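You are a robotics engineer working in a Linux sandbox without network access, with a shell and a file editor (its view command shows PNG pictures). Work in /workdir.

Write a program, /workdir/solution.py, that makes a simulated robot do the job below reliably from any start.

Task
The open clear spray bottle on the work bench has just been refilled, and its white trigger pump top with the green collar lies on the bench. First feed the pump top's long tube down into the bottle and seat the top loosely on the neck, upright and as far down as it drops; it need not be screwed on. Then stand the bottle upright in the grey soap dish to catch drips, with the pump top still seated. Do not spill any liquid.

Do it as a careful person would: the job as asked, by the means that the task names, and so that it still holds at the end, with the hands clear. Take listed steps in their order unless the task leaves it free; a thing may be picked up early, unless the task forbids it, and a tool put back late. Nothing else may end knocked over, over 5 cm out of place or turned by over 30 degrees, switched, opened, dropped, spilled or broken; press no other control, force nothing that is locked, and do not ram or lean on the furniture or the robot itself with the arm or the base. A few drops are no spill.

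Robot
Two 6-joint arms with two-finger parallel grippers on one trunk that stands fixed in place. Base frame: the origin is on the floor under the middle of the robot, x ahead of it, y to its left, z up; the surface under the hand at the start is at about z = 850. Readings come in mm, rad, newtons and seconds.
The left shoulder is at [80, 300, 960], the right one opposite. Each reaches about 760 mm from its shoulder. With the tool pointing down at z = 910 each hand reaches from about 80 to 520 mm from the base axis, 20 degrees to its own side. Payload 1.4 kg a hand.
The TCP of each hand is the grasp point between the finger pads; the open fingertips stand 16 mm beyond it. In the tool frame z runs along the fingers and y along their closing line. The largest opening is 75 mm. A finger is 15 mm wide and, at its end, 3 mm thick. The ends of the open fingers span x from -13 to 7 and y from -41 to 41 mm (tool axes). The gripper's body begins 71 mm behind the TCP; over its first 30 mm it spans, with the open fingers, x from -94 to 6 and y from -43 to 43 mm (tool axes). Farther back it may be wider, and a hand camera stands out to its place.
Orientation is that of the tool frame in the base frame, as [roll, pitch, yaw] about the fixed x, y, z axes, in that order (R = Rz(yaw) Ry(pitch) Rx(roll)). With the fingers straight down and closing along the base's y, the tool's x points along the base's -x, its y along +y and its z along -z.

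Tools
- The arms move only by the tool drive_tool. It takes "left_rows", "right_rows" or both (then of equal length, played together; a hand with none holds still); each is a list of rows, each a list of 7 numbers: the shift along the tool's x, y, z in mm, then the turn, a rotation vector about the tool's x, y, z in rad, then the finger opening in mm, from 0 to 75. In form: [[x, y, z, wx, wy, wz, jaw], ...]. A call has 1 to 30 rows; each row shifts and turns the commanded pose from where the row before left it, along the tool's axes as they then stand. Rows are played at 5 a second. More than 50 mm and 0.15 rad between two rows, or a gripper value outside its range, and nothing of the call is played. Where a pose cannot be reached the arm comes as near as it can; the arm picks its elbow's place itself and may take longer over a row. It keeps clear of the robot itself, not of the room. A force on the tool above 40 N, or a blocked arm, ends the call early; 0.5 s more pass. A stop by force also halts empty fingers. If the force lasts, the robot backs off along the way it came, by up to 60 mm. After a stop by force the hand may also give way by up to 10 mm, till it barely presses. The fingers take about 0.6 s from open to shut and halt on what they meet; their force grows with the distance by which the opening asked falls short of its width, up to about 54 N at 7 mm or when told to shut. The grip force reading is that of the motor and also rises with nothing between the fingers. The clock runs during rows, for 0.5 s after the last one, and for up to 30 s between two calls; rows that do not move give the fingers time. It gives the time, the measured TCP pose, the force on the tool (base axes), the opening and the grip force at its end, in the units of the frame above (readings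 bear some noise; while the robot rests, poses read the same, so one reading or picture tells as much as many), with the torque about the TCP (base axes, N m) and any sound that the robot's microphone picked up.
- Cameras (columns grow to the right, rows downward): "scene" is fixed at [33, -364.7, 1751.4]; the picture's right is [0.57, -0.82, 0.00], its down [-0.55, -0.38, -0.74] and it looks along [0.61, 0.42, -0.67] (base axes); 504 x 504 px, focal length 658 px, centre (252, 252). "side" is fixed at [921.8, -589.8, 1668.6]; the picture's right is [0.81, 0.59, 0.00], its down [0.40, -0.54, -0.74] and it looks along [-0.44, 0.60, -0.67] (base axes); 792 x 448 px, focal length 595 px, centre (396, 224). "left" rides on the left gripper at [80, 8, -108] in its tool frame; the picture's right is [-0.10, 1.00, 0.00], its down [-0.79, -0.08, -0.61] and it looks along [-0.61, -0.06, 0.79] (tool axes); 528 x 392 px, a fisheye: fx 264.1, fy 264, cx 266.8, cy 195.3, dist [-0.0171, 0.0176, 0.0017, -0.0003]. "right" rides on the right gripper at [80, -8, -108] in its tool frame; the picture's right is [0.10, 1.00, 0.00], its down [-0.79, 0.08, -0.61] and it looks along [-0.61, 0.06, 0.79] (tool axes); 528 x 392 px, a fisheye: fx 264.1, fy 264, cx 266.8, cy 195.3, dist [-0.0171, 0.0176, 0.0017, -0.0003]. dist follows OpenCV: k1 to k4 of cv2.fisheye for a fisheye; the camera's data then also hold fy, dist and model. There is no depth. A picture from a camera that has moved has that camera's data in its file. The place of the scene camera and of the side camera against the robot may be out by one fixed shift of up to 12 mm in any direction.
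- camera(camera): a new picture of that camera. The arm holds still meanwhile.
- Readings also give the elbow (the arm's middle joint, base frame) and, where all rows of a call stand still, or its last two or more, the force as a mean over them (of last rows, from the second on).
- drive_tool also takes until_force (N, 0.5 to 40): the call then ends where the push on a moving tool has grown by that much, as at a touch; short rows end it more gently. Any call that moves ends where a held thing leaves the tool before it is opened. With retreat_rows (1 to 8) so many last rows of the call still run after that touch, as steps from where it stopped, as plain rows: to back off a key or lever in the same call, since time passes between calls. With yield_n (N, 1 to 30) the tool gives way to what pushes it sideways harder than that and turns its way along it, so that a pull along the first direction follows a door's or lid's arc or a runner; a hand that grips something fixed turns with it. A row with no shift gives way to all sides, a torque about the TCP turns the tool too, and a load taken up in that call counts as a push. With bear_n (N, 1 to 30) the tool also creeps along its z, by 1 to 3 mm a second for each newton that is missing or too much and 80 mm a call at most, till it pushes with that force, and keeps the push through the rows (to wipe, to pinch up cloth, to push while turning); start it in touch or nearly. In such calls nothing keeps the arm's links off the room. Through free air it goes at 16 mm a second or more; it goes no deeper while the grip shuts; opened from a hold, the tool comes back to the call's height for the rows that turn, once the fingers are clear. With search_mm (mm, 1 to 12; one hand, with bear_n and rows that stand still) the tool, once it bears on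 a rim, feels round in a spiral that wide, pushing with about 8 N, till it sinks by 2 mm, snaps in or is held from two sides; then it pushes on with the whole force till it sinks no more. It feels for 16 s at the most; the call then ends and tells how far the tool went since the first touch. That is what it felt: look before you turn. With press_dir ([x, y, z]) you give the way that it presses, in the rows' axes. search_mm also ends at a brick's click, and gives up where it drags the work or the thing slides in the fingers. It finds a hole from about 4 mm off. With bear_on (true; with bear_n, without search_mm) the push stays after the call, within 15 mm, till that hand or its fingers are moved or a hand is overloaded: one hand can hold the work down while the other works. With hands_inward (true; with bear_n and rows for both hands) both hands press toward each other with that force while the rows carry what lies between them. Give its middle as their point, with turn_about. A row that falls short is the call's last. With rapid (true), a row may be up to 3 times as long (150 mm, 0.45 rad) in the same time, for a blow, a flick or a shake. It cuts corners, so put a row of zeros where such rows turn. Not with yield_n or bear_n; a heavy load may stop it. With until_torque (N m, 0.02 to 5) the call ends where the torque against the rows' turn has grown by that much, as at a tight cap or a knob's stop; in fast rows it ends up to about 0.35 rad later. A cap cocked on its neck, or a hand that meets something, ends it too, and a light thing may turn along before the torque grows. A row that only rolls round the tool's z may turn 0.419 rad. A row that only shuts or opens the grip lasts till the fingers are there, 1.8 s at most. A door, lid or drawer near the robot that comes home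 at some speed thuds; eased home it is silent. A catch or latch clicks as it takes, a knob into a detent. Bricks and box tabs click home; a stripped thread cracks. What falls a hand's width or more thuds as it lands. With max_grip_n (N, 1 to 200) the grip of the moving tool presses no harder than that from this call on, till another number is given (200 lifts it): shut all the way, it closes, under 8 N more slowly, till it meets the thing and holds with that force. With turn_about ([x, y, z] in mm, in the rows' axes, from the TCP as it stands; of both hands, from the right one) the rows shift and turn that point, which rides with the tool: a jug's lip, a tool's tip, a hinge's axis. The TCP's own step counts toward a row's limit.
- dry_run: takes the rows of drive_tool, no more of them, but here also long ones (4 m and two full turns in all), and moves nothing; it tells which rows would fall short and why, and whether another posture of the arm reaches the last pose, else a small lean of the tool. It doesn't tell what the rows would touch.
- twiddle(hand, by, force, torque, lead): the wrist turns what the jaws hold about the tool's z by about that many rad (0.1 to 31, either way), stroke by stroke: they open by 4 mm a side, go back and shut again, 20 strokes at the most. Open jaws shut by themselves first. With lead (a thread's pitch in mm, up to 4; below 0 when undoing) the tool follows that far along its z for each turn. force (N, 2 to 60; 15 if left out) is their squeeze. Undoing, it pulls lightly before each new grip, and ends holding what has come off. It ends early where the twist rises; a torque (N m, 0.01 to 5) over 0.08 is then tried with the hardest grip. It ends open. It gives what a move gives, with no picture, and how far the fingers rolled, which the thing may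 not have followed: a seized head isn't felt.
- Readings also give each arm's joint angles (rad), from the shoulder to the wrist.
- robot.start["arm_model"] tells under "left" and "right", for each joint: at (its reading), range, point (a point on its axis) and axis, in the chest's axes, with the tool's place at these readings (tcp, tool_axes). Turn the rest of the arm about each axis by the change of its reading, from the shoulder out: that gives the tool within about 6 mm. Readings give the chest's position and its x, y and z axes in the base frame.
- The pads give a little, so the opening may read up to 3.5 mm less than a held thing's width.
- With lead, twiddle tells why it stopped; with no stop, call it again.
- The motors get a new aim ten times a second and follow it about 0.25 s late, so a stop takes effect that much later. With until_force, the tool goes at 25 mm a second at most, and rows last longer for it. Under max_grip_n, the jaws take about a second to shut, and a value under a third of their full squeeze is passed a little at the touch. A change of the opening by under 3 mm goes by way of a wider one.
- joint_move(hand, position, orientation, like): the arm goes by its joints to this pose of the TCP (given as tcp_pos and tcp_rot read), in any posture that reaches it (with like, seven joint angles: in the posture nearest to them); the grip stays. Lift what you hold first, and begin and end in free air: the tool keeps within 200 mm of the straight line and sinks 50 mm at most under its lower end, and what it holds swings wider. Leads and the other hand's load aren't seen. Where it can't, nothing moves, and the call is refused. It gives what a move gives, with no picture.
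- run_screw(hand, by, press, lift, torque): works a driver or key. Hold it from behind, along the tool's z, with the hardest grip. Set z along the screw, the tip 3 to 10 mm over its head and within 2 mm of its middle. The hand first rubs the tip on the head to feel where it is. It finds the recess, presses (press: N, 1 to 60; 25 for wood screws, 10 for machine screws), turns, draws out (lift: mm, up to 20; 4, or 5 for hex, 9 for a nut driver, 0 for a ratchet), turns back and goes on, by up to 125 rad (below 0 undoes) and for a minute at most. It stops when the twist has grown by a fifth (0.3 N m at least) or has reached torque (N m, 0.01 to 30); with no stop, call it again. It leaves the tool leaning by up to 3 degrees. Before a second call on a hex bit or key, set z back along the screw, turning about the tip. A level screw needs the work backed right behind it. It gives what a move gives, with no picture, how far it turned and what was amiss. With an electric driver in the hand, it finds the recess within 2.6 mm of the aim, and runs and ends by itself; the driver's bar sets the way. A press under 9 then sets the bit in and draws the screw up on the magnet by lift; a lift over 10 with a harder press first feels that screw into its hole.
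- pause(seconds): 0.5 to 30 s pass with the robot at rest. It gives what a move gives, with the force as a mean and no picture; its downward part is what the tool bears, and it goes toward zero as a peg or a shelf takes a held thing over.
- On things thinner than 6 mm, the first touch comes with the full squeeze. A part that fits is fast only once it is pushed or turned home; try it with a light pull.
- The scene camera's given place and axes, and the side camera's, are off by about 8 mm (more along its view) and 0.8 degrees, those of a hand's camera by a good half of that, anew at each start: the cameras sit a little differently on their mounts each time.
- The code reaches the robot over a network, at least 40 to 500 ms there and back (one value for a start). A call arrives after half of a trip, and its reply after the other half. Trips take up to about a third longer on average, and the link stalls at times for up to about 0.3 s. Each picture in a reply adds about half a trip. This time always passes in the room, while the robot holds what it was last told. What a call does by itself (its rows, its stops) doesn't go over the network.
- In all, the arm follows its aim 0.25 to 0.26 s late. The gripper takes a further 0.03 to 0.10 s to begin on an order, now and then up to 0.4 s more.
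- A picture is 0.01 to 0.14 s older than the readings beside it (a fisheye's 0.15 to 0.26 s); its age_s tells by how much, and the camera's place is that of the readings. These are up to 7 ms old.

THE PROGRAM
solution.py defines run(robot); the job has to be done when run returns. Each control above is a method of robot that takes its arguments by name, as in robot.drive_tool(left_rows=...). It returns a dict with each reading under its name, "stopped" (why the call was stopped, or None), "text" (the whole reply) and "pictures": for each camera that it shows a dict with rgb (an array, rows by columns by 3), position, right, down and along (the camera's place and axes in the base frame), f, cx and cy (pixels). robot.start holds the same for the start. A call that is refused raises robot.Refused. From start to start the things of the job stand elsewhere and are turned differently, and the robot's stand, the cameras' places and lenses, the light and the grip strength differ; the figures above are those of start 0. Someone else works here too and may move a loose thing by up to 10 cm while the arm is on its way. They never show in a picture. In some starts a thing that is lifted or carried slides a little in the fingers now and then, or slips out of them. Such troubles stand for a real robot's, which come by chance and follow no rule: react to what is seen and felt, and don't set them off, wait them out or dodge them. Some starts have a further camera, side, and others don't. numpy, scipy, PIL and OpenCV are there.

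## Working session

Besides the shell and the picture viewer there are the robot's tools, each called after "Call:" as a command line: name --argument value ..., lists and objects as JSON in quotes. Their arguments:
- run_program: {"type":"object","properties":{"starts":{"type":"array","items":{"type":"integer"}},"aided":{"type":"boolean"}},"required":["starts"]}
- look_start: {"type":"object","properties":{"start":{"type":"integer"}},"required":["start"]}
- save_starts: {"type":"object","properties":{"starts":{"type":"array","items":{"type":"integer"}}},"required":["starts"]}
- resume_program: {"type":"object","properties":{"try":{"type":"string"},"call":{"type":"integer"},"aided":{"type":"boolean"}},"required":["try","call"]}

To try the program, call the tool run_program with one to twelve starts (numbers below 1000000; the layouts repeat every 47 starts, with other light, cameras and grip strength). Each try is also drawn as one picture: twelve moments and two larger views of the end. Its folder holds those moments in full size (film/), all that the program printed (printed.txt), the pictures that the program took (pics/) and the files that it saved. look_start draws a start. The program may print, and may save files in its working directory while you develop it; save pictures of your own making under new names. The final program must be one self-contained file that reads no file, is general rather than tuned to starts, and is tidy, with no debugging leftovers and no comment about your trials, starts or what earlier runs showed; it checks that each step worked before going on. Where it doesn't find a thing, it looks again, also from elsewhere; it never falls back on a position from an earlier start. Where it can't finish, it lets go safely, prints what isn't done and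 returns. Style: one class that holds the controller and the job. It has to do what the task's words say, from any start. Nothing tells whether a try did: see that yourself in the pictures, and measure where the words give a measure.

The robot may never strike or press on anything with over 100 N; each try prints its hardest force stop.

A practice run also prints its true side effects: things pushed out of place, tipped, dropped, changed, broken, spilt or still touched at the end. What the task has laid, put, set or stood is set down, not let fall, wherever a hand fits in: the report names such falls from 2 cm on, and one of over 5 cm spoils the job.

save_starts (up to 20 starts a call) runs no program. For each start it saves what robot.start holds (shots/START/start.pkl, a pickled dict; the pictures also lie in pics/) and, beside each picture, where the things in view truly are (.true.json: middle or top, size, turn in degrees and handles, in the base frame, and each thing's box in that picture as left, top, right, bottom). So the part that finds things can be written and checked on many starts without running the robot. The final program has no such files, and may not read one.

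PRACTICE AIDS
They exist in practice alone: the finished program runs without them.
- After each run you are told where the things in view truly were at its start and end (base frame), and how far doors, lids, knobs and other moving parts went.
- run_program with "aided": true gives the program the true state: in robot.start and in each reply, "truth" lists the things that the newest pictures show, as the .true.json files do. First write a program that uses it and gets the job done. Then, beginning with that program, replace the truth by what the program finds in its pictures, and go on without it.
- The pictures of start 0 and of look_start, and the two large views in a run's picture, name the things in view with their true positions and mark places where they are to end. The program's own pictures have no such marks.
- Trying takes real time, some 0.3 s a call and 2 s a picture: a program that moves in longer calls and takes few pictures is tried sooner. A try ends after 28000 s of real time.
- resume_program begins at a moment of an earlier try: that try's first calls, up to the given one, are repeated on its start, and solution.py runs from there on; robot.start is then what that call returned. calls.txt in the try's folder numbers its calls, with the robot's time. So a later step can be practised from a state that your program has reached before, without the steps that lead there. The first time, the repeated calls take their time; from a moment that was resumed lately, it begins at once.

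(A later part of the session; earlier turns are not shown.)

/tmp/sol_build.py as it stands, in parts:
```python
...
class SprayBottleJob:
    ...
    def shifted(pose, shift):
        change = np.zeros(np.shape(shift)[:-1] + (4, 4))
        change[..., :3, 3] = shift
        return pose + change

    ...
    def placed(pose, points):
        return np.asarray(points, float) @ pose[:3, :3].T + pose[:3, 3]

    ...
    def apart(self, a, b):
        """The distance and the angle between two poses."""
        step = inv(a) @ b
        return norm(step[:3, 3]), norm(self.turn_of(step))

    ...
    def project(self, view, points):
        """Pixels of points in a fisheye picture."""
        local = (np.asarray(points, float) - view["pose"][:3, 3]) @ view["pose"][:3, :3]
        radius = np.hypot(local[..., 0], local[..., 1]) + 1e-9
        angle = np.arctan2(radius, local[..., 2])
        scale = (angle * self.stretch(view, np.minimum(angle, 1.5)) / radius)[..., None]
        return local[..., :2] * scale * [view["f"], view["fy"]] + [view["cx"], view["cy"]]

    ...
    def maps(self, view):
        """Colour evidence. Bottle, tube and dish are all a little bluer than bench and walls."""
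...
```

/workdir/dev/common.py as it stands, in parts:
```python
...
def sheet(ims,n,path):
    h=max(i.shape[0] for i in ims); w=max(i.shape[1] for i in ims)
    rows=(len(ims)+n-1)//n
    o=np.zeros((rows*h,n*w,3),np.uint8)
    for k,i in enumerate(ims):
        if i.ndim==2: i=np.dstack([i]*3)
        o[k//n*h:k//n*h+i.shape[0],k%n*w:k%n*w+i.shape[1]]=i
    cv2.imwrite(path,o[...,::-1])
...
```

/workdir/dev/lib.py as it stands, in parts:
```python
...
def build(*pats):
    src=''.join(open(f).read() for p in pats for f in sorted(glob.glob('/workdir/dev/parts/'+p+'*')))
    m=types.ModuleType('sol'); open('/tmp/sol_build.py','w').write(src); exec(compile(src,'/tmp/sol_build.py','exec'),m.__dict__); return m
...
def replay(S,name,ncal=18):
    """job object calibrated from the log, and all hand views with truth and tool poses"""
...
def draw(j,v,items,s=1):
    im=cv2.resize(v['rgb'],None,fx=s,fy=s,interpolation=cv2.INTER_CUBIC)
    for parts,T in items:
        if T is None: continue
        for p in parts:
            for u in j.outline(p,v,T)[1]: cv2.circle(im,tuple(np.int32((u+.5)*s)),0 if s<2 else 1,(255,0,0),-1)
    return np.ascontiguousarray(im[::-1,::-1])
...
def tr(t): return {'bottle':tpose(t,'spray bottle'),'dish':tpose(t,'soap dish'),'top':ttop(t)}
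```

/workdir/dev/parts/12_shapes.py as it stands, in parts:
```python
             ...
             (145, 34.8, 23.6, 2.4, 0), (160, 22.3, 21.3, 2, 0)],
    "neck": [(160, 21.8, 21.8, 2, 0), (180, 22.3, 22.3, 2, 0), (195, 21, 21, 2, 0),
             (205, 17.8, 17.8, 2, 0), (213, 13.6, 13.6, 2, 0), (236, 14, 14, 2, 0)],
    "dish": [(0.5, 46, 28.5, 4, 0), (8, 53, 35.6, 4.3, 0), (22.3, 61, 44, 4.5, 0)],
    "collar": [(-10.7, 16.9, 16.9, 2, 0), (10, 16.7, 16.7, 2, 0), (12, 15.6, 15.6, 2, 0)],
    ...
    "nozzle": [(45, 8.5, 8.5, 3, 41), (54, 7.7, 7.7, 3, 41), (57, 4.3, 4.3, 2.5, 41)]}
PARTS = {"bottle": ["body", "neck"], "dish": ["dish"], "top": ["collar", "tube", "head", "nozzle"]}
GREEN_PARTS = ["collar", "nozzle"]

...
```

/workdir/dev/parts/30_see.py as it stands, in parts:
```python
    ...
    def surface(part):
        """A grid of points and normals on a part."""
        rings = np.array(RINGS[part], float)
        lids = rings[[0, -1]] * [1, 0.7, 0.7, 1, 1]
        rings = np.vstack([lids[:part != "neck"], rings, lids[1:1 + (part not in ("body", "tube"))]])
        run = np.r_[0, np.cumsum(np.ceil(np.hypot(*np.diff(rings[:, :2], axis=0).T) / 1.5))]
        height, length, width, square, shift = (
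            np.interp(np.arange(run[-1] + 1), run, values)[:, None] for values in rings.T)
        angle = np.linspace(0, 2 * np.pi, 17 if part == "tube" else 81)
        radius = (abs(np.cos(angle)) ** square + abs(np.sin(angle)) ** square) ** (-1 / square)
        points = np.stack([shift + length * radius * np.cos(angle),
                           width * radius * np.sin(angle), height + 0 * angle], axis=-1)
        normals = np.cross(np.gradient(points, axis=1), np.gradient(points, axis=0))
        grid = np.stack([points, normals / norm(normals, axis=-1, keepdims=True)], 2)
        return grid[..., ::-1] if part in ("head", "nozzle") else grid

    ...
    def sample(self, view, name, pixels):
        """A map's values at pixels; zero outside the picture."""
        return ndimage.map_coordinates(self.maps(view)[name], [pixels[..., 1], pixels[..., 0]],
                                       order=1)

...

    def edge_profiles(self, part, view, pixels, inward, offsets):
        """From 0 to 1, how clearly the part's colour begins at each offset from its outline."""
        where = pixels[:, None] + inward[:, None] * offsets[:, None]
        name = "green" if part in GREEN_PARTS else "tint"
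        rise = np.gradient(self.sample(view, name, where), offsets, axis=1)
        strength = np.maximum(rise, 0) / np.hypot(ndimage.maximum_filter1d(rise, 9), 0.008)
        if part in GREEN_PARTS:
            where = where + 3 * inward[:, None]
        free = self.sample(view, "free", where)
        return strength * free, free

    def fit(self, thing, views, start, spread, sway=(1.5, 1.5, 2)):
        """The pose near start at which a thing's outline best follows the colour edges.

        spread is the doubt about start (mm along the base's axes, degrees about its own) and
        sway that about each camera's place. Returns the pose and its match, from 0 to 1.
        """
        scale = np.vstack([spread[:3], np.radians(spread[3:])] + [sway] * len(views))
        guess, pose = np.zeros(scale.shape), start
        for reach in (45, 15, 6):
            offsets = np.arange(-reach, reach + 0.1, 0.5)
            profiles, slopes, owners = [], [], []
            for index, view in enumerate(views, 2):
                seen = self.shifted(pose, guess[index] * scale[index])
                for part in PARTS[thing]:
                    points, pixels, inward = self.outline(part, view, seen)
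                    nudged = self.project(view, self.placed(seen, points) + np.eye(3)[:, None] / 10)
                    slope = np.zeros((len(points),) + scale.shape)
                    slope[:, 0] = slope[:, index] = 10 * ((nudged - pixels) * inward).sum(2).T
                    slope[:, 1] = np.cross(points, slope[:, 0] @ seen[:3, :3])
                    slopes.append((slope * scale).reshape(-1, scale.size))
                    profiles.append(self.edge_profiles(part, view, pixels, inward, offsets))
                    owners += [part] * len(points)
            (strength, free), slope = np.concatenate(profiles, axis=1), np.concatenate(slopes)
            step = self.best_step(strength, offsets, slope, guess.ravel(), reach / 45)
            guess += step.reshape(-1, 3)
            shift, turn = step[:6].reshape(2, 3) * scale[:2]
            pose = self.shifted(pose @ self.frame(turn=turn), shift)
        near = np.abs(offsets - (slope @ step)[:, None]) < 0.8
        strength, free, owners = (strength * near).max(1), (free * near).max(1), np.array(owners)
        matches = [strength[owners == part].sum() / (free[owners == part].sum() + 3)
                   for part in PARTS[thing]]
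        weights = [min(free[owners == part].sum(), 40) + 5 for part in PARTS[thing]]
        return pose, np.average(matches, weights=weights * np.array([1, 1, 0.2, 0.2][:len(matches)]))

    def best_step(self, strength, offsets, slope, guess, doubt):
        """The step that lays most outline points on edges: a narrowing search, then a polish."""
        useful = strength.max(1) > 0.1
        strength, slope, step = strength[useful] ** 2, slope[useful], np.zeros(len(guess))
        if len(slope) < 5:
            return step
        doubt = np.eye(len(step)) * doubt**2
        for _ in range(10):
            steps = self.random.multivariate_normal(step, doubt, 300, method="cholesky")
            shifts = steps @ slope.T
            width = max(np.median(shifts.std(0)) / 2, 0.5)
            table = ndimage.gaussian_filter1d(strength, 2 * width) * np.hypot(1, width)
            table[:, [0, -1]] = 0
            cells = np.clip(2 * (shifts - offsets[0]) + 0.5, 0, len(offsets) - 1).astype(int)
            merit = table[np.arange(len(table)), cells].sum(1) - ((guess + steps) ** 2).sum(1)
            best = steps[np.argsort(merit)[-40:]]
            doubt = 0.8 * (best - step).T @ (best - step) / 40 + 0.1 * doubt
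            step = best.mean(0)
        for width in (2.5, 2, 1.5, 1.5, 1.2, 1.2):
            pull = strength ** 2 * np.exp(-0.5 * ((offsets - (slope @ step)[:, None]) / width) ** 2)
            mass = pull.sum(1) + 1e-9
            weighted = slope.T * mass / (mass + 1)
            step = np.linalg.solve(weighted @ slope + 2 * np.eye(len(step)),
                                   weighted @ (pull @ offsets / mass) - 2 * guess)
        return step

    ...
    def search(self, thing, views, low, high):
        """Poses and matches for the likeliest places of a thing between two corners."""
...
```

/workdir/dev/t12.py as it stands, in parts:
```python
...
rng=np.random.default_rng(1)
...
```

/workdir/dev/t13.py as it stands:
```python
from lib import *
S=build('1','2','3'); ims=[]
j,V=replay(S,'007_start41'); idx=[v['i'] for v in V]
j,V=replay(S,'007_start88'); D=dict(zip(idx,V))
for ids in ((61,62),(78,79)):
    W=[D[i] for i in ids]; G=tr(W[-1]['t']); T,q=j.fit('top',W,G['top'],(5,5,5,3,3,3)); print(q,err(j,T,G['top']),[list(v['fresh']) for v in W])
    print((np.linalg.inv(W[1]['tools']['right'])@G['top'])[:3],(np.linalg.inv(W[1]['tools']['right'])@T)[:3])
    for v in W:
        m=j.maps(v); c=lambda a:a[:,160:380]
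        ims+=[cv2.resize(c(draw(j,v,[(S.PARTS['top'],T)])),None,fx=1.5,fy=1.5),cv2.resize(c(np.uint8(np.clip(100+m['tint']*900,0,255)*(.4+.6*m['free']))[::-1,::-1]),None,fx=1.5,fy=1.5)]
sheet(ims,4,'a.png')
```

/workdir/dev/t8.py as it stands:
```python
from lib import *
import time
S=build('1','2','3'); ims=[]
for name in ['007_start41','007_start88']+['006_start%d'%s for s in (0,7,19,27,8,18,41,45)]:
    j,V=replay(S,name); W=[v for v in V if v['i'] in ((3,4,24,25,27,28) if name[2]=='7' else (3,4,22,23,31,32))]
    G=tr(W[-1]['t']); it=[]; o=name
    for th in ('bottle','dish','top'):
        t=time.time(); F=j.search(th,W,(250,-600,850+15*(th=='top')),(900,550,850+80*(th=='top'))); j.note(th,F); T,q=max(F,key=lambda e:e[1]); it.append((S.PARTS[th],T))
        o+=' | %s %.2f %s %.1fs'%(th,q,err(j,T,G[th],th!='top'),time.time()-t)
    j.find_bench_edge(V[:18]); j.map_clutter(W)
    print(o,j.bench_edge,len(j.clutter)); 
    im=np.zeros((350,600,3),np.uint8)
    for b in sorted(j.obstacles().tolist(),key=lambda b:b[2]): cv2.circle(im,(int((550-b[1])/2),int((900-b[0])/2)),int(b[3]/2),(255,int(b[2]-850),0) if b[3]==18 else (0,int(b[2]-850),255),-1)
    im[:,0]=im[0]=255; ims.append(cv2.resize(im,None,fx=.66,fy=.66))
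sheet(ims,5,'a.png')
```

```bash
cd /workdir/dev; python3 - <<'E'
p='parts/12_shapes.py'; s=open(p).read()
s=s.replace('''    "neck": [(160, 21.8, 21.8, 2, 0), (180, 22.3, 22.3, 2, 0), (195, 21, 21, 2, 0),
             (205, 17.8, 17.8, 2, 0), (213, 13.6, 13.6, 2, 0), (236, 14, 14, 2, 0)],
''','''    "waist": [(160, 21.8, 21.8, 2, 0), (180, 22.3, 22.3, 2, 0), (195, 21, 21, 2, 0),
              (205, 17.8, 17.8, 2, 0)],
    "neck": [(205, 17.8, 17.8, 2, 0), (213, 13.6, 13.6, 2, 0), (236, 14, 14, 2, 0)],
''')
s=s.replace('''PARTS = {"bottle": ["body", "neck"], "dish": ["dish"], "top": ["collar", "tube", "head", "nozzle"]}
''','''CLOSED_ENDS = {"body": (1, 0), "waist": (0, 0), "neck": (0, 1), "tube": (1, 0)}
# The shapes that are fitted to pictures, and what each part counts toward a match.
SHAPES = {"bottle": {"body": 1, "waist": 0.5, "neck": 0.3}, "dish": {"dish": 1},
          "top": {"collar": 1, "tube": 1, "head": 0.2, "nozzle": 0.2},
          "cap": {"collar": 1, "head": 0.3, "nozzle": 0.3},
          "collar": {"collar": 1}, "neck": {"neck": 1}}
''')
open(p,'w').write(s)
p='parts/30_see.py'; s=open(p).read()
s=s.replace('''        lids = rings[[0, -1]] * [1, 0.7, 0.7, 1, 1]
        rings = np.vstack([lids[:part != "neck"], rings, lids[1:1 + (part not in ("body", "tube"))]])
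''','''        lids, (first, last) = rings[[0, -1]] * [1, 0.7, 0.7, 1, 1], CLOSED_ENDS.get(part, (1, 1))
        rings = np.vstack([lids[:first], rings, lids[1:1 + last]])
''')
s=s.replace('''        if part in GREEN_PARTS:
            where = where + 3 * inward[:, None]
        free = self.sample(view, "free", where)
''','''        if part in GREEN_PARTS:
            free = self.sample(view, "free", where + 3 * inward[:, None])
        else:
            behind = self.sample(view, "bluish", where - 4 * inward[:, None])
            free = self.sample(view, "free", where) * (1 - BW * behind)
''')
s=s.replace('def fit(self, thing, views','def fit(self, shape, views').replace("at which a thing's outline","at which a shape's outline").replace("for part in PARTS[thing]:\n                    points","for part in SHAPES[shape]:\n                    points")
a=s.index('        matches = [strength[owners'); b=s.index('    def best_step')
s=s[:a]+'''        member = np.array([owners == part for part in SHAPES[shape]])
        weights = (np.minimum(member @ free, 40) + 5) * list(SHAPES[shape].values())
        return pose, np.average(member @ strength / (member @ free + 3), weights=weights)

'''+s[b:]
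open(p,'w').write(s)
E
sed -i 's/S.PARTS/S.SHAPES/g' t8.py t12.py t13.py
cat > t15.py <<'E'
from lib import *
import sys
S=build('1','2','3'); S.BW=float(sys.argv[1]); S.CLEAR_MATCH=2; rng=np.random.default_rng(1)
R={}
for name in ['007_start41','007_start88']+['006_start%d'%s for s in (0,7,19,27,8,18,41,45)]:
    j,V=replay(S,name); W=[v for v in V if v['i'] in ((3,4,24,25,27,28) if name[2]=='7' else (3,4,22,23,31,32))]
    G=tr(W[-1]['t'])
    for th in ('bottle','dish','top'):
        F=j.search(th,W,(250,-600,850+15*(th=='top')),(900,550,850+80*(th=='top'))); T,q=max(F,key=lambda e:e[1])
        d=lambda T:np.linalg.norm((T-G[th])[:3,3])
        R.setdefault(th,[]).append((q,max([m for T,m in F if d(T)>25],default=0),d(T)))
for th,r in R.items(): print(th,np.array(r).T)
j,V=replay(S,'007_start41'); idx=[v['i'] for v in V]
for name in ('007_start41','007_start88'):
  j,V=replay(S,name); D=dict(zip(idx,V)); o=''
  for ids,th in [((30,),'dish'),((34,),'bottle'),((61,),'bottle'),((78,79),'bottle'),((165,166),'bottle'),((165,166),'cap'),((169,),'bottle'),((172,),'bottle'),((181,182),'bottle'),((182,),'dish'),((190,191),'bottle')]:
    W=[D[i] for i in ids]; G=tr(W[-1]['t']); G=G.get(th,G['top'])
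    T,q=j.fit(th,W,j.shifted(G,rng.normal(0,3,3)*[1,1,0]),(5,5,2,.5,.5,4))
    bad=[j.fit(th,W,j.shifted(G,c*70),(5,5,2,.5,.5,4)) for c in S.CIRCLE]
    o+='%s %s %.2f e%.1f bad %.2f\n'%(ids,th,q,j.apart(T,G)[0],max([m for (B,m),c in zip(bad,S.CIRCLE) if j.apart(B,j.shifted(G,c*70))[0]<15],default=0))
  print(o)
E
python3 t15.py 0 > o1.txt & python3 t15.py 0.6 > o2.txt; wait; paste o1.txt o2.txt | expand -t 70
```

```text
bottle [[0.75 0.74 0.77 0.82 0.83 0.67 0.66 0.77 0.73 0.8 ]           bottle [[0.76 0.77 0.76 0.83 0.82 0.68 0.66 0.74 0.74 0.81]
 [0.62 0.61 0.62 0.42 0.4  0.62 0.52 0.58 0.61 0.62]                   [0.61 0.6  0.65 0.52 0.36 0.6  0.51 0.59 0.62 0.62]
 [0.61 1.22 3.46 1.53 3.27 2.55 1.58 4.83 1.2  2.15]]                  [1.32 1.54 3.45 2.4  3.5  3.12 2.03 2.98 0.88 2.35]]
dish [[0.81 0.83 0.74 0.76 0.78 0.76 0.79 0.78 0.79 0.62]             dish [[0.81 0.83 0.74 0.76 0.79 0.77 0.79 0.78 0.8  0.64]
 [0.44 0.43 0.48 0.49 0.48 0.4  0.42 0.42 0.46 0.44]                   [0.49 0.46 0.54 0.55 0.54 0.46 0.44 0.46 0.48 0.52]
 [3.25 3.75 3.23 3.94 2.63 2.24 1.71 1.24 2.71 8.62]]                  [3.16 3.31 3.22 3.83 2.39 2.27 1.74 1.26 2.81 8.18]]
top [[0.76 0.75 0.79 0.81 0.79 0.64 0.72 0.7  0.79 0.81]              top [[0.76 0.75 0.79 0.81 0.79 0.68 0.73 0.7  0.79 0.82]
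 [0.45 0.43 0.56 0.49 0.54 0.37 0.51 0.45 0.5  0.54]                   [0.57 0.44 0.57 0.5  0.56 0.3  0.52 0.41 0.49 0.55]
 [1.48 1.71 1.99 1.16 2.27 1.73 1.16 0.84 0.84 1.87]]                  [1.33 1.58 1.99 1.07 2.22 1.78 1.08 0.81 0.82 1.9 ]]
(30,) dish 0.70 e5.0 bad 0.38                                         (30,) dish 0.71 e4.9 bad 0.35
(34,) bottle 0.57 e2.2 bad 0.49                                       (34,) bottle 0.59 e4.0 bad 0.49
(61,) bottle 0.37 e5.4 bad 0.44                                       (61,) bottle 0.31 e1.2 bad 0.38
(78, 79) bottle 0.55 e2.1 bad 0.35                                    (78, 79) bottle 0.58 e1.0 bad 0.37
(165, 166) bottle 0.35 e1.8 bad 0.39                                  (165, 166) bottle 0.54 e11.7 bad 0.41
(165, 166) cap 0.65 e2.6 bad 0.23                                     (165, 166) cap 0.66 e2.7 bad 0.24
(169,) bottle 0.48 e8.2 bad 0.52                                      (169,) bottle 0.49 e8.4 bad 0.51
(172,) bottle 0.56 e1.2 bad 0.46                                      (172,) bottle 0.54 e1.3 bad 0.47
(181, 182) bottle 0.59 e3.4 bad 0.38                                  (181, 182) bottle 0.61 e2.5 bad 0.38
(182,) dish 0.63 e8.7 bad 0.48                                        (182,) dish 0.61 e9.1 bad 0.48
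(190, 191) bottle 0.34 e8.3 bad 0.36                                  (190, 191) bottle 0.35 e7.9 bad 0.37
                                                                      
(30,) dish 0.76 e4.2 bad 0.24                                         (30,) dish 0.76 e4.2 bad 0.28
(34,) bottle 0.61 e9.9 bad 0.43                                       (34,) bottle 0.65 e10.6 bad 0.40
(61,) bottle 0.33 e2.2 bad 0.40                                       (61,) bottle 0.37 e4.8 bad 0.32
(78, 79) bottle 0.52 e3.0 bad 0.30                                    (78, 79) bottle 0.59 e3.4 bad 0.23
(165, 166) bottle 0.65 e4.6 bad 0.34                                  (165, 166) bottle 0.69 e3.9 bad 0.36
(165, 166) cap 0.59 e3.9 bad 0.17                                     (165, 166) cap 0.60 e3.9 bad 0.17
(169,) bottle 0.50 e10.8 bad 0.54                                     (169,) bottle 0.50 e11.1 bad 0.50
(172,) bottle 0.54 e5.0 bad 0.36                                      (172,) bottle 0.53 e3.9 bad 0.41
(181, 182) bottle 0.54 e2.2 bad 0.31                                  (181, 182) bottle 0.55 e3.9 bad 0.33
(182,) dish 0.68 e3.3 bad 0.50                                        (182,) dish 0.72 e3.2 bad 0.38
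(190, 191) bottle 0.61 e5.3 bad 0.46                                  (190, 191) bottle 0.62 e6.0 bad 0.47
                                                                      
```

```bash
cd /workdir/dev; cat > t16.py <<'E'
from lib import *
S=build('1','2','3'); S.BW=0; ims=[]
j,V=replay(S,'007_start41'); D={v['i']:v for v in V}
for i in (34,36,169,182):
    v=D[i]; G=tr(v['t']); m=j.maps(v); u=j.project(v,j.placed(G['bottle'],[0,0,100])); x=int(np.clip(527-u[0]-100,0,328)); c=lambda a:a[60:,x:x+200]
    t=dict(v,rgb=np.dstack([np.uint8(np.clip(80+m['tint']*1200,0,255)*(.4+.6*m['free']))]*3))
    ims+=[cv2.resize(c(draw(j,w,[(S.SHAPES['bottle'],G['bottle'])])),None,fx=1.6,fy=1.6) for w in (v,t)]
sheet(ims[::2]+ims[1::2],4,'a.png')
E
python3 t16.py
```

```text
(no output)
```

View /workdir/dev/a.png

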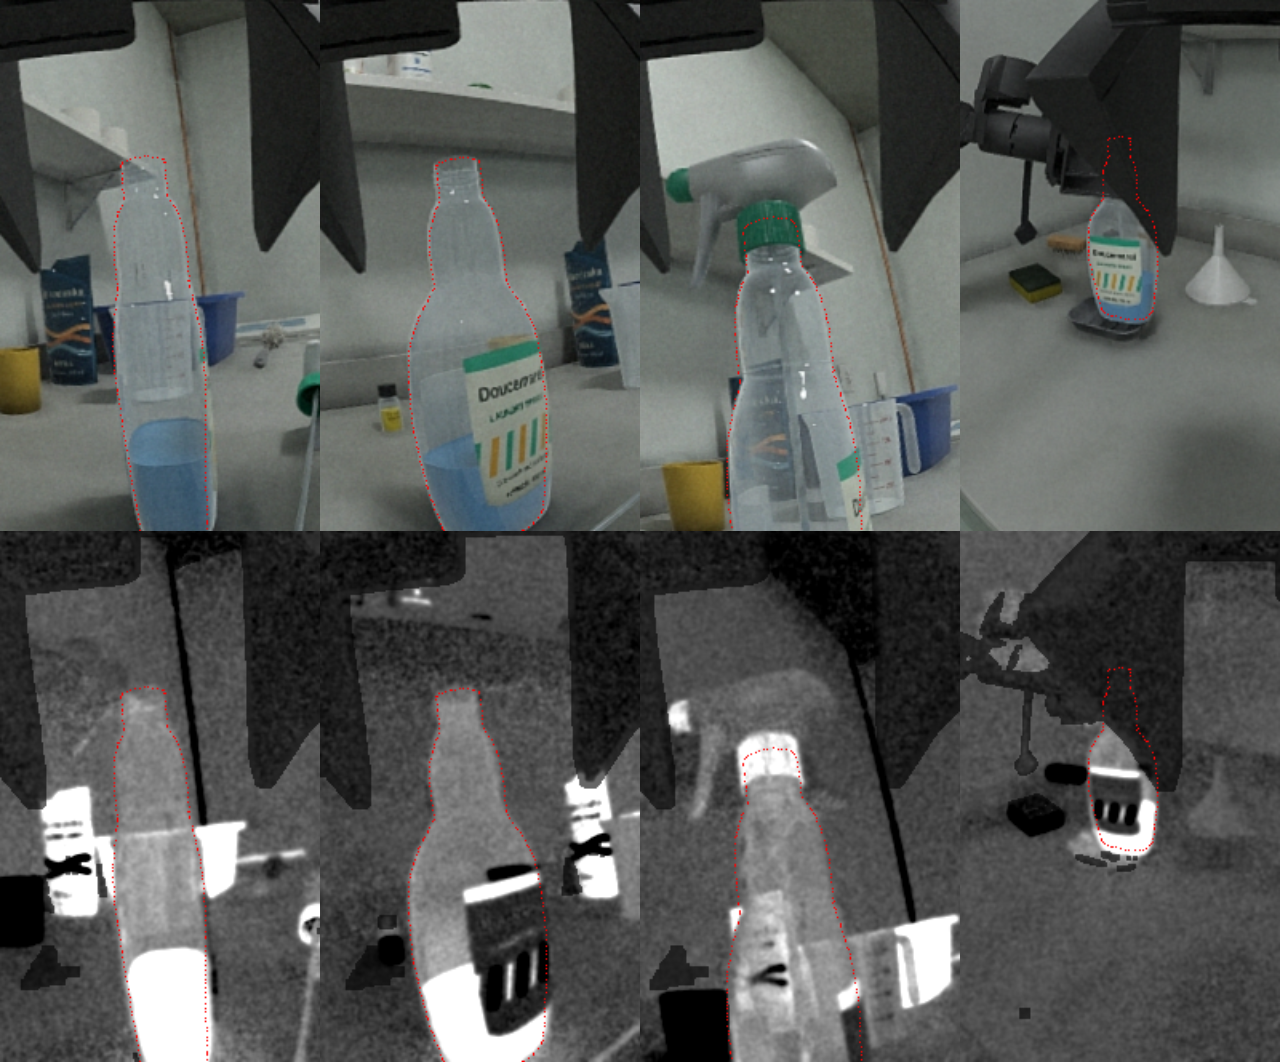

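```bash
cd /workdir/dev; python3 - <<'E'
p='parts/30_see.py'; s=open(p).read()
a=s.index('    def edge_profiles('); b=s.index('    def fit(')
s=s[:a]+'''    def edge_profiles(self, part, view, pixels, inward, offsets):
        """How clearly a part's colour begins at each offset from its outline, and could at best."""
        where = pixels[:, None] + inward[:, None] * offsets[:, None]
        colour = self.sample(view, "green" if part in GREEN_PARTS else "tint", where)
        free = self.sample(view, "free", where)

        def farther_in(values, distance):
            return ndimage.shift(values, (0, -2 * distance), order=0, mode="nearest")

        outside = farther_in(ndimage.uniform_filter1d(colour, 5), -3)
        contrast = farther_in(colour, 1 if part == "tube" else 2) - outside
        rise = np.gradient(colour, offsets, axis=1)
        strength = np.maximum(rise, 0) / np.hypot(ndimage.maximum_filter1d(rise, 9), 0.005)
        strength *= np.clip((contrast - 0.008) / 0.017, 0, 1)
        if part in GREEN_PARTS:
            free, plain = farther_in(free, 3), 1
        else:
            plain = np.clip((0.08 - abs(outside)) / 0.04, 0, 1) * (contrast > -0.02)
        return strength * free * (0.15 + 0.85 * plain), free * (0.35 + 0.65 * plain)

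'''+s[b:]
open(p,'w').write(s)
E
python3 t15.py 0
```

```text
bottle [[0.77 0.76 0.82 0.84 0.85 0.74 0.71 0.76 0.75 0.85]
 [0.57 0.55 0.57 0.5  0.29 0.53 0.48 0.56 0.55 0.56]
 [1.77 2.41 3.79 2.35 3.85 3.12 2.79 3.26 1.32 2.95]]
dish [[0.86 0.9  0.79 0.81 0.84 0.82 0.86 0.84 0.85 0.66]
 [0.43 0.41 0.49 0.49 0.5  0.4  0.39 0.43 0.37 0.46]
 [2.83 3.52 1.8  4.53 2.21 1.98 1.4  1.35 2.54 5.06]]
top [[0.78 0.78 0.83 0.84 0.82 0.66 0.76 0.73 0.82 0.85]
 [0.55 0.55 0.56 0.48 0.56 0.   0.51 0.4  0.49 0.56]
 [1.36 1.5  2.24 1.13 2.3  1.67 1.35 1.14 0.9  2.1 ]]
(30,) dish 0.76 e4.9 bad 0.17
(34,) bottle 0.62 e3.2 bad 0.27
(61,) bottle 0.27 e5.5 bad 0.23
(78, 79) bottle 0.45 e0.6 bad 0.24
(165, 166) bottle 0.42 e3.4 bad 0.24
(165, 166) cap 0.66 e2.6 bad 0.12
(169,) bottle 0.40 e8.2 bad 0.36
(172,) bottle 0.55 e5.0 bad 0.30
(181, 182) bottle 0.59 e2.5 bad 0.24
(182,) dish 0.66 e7.3 bad 0.29
(190, 191) bottle 0.28 e12.6 bad 0.20

(30,) dish 0.83 e4.2 bad 0.13
(34,) bottle 0.70 e10.5 bad 0.33
(61,) bottle 0.32 e9.4 bad 0.24
(78, 79) bottle 0.59 e3.7 bad 0.26
(165, 166) bottle 0.67 e4.1 bad 0.30
(165, 166) cap 0.58 e4.5 bad 0.09
(169,) bottle 0.47 e7.4 bad 0.37
(172,) bottle 0.58 e7.9 bad 0.32
(181, 182) bottle 0.53 e2.3 bad 0.24
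(182,) dish 0.75 e3.4 bad 0.35
(190, 191) bottle 0.57 e5.6 bad 0.29
```

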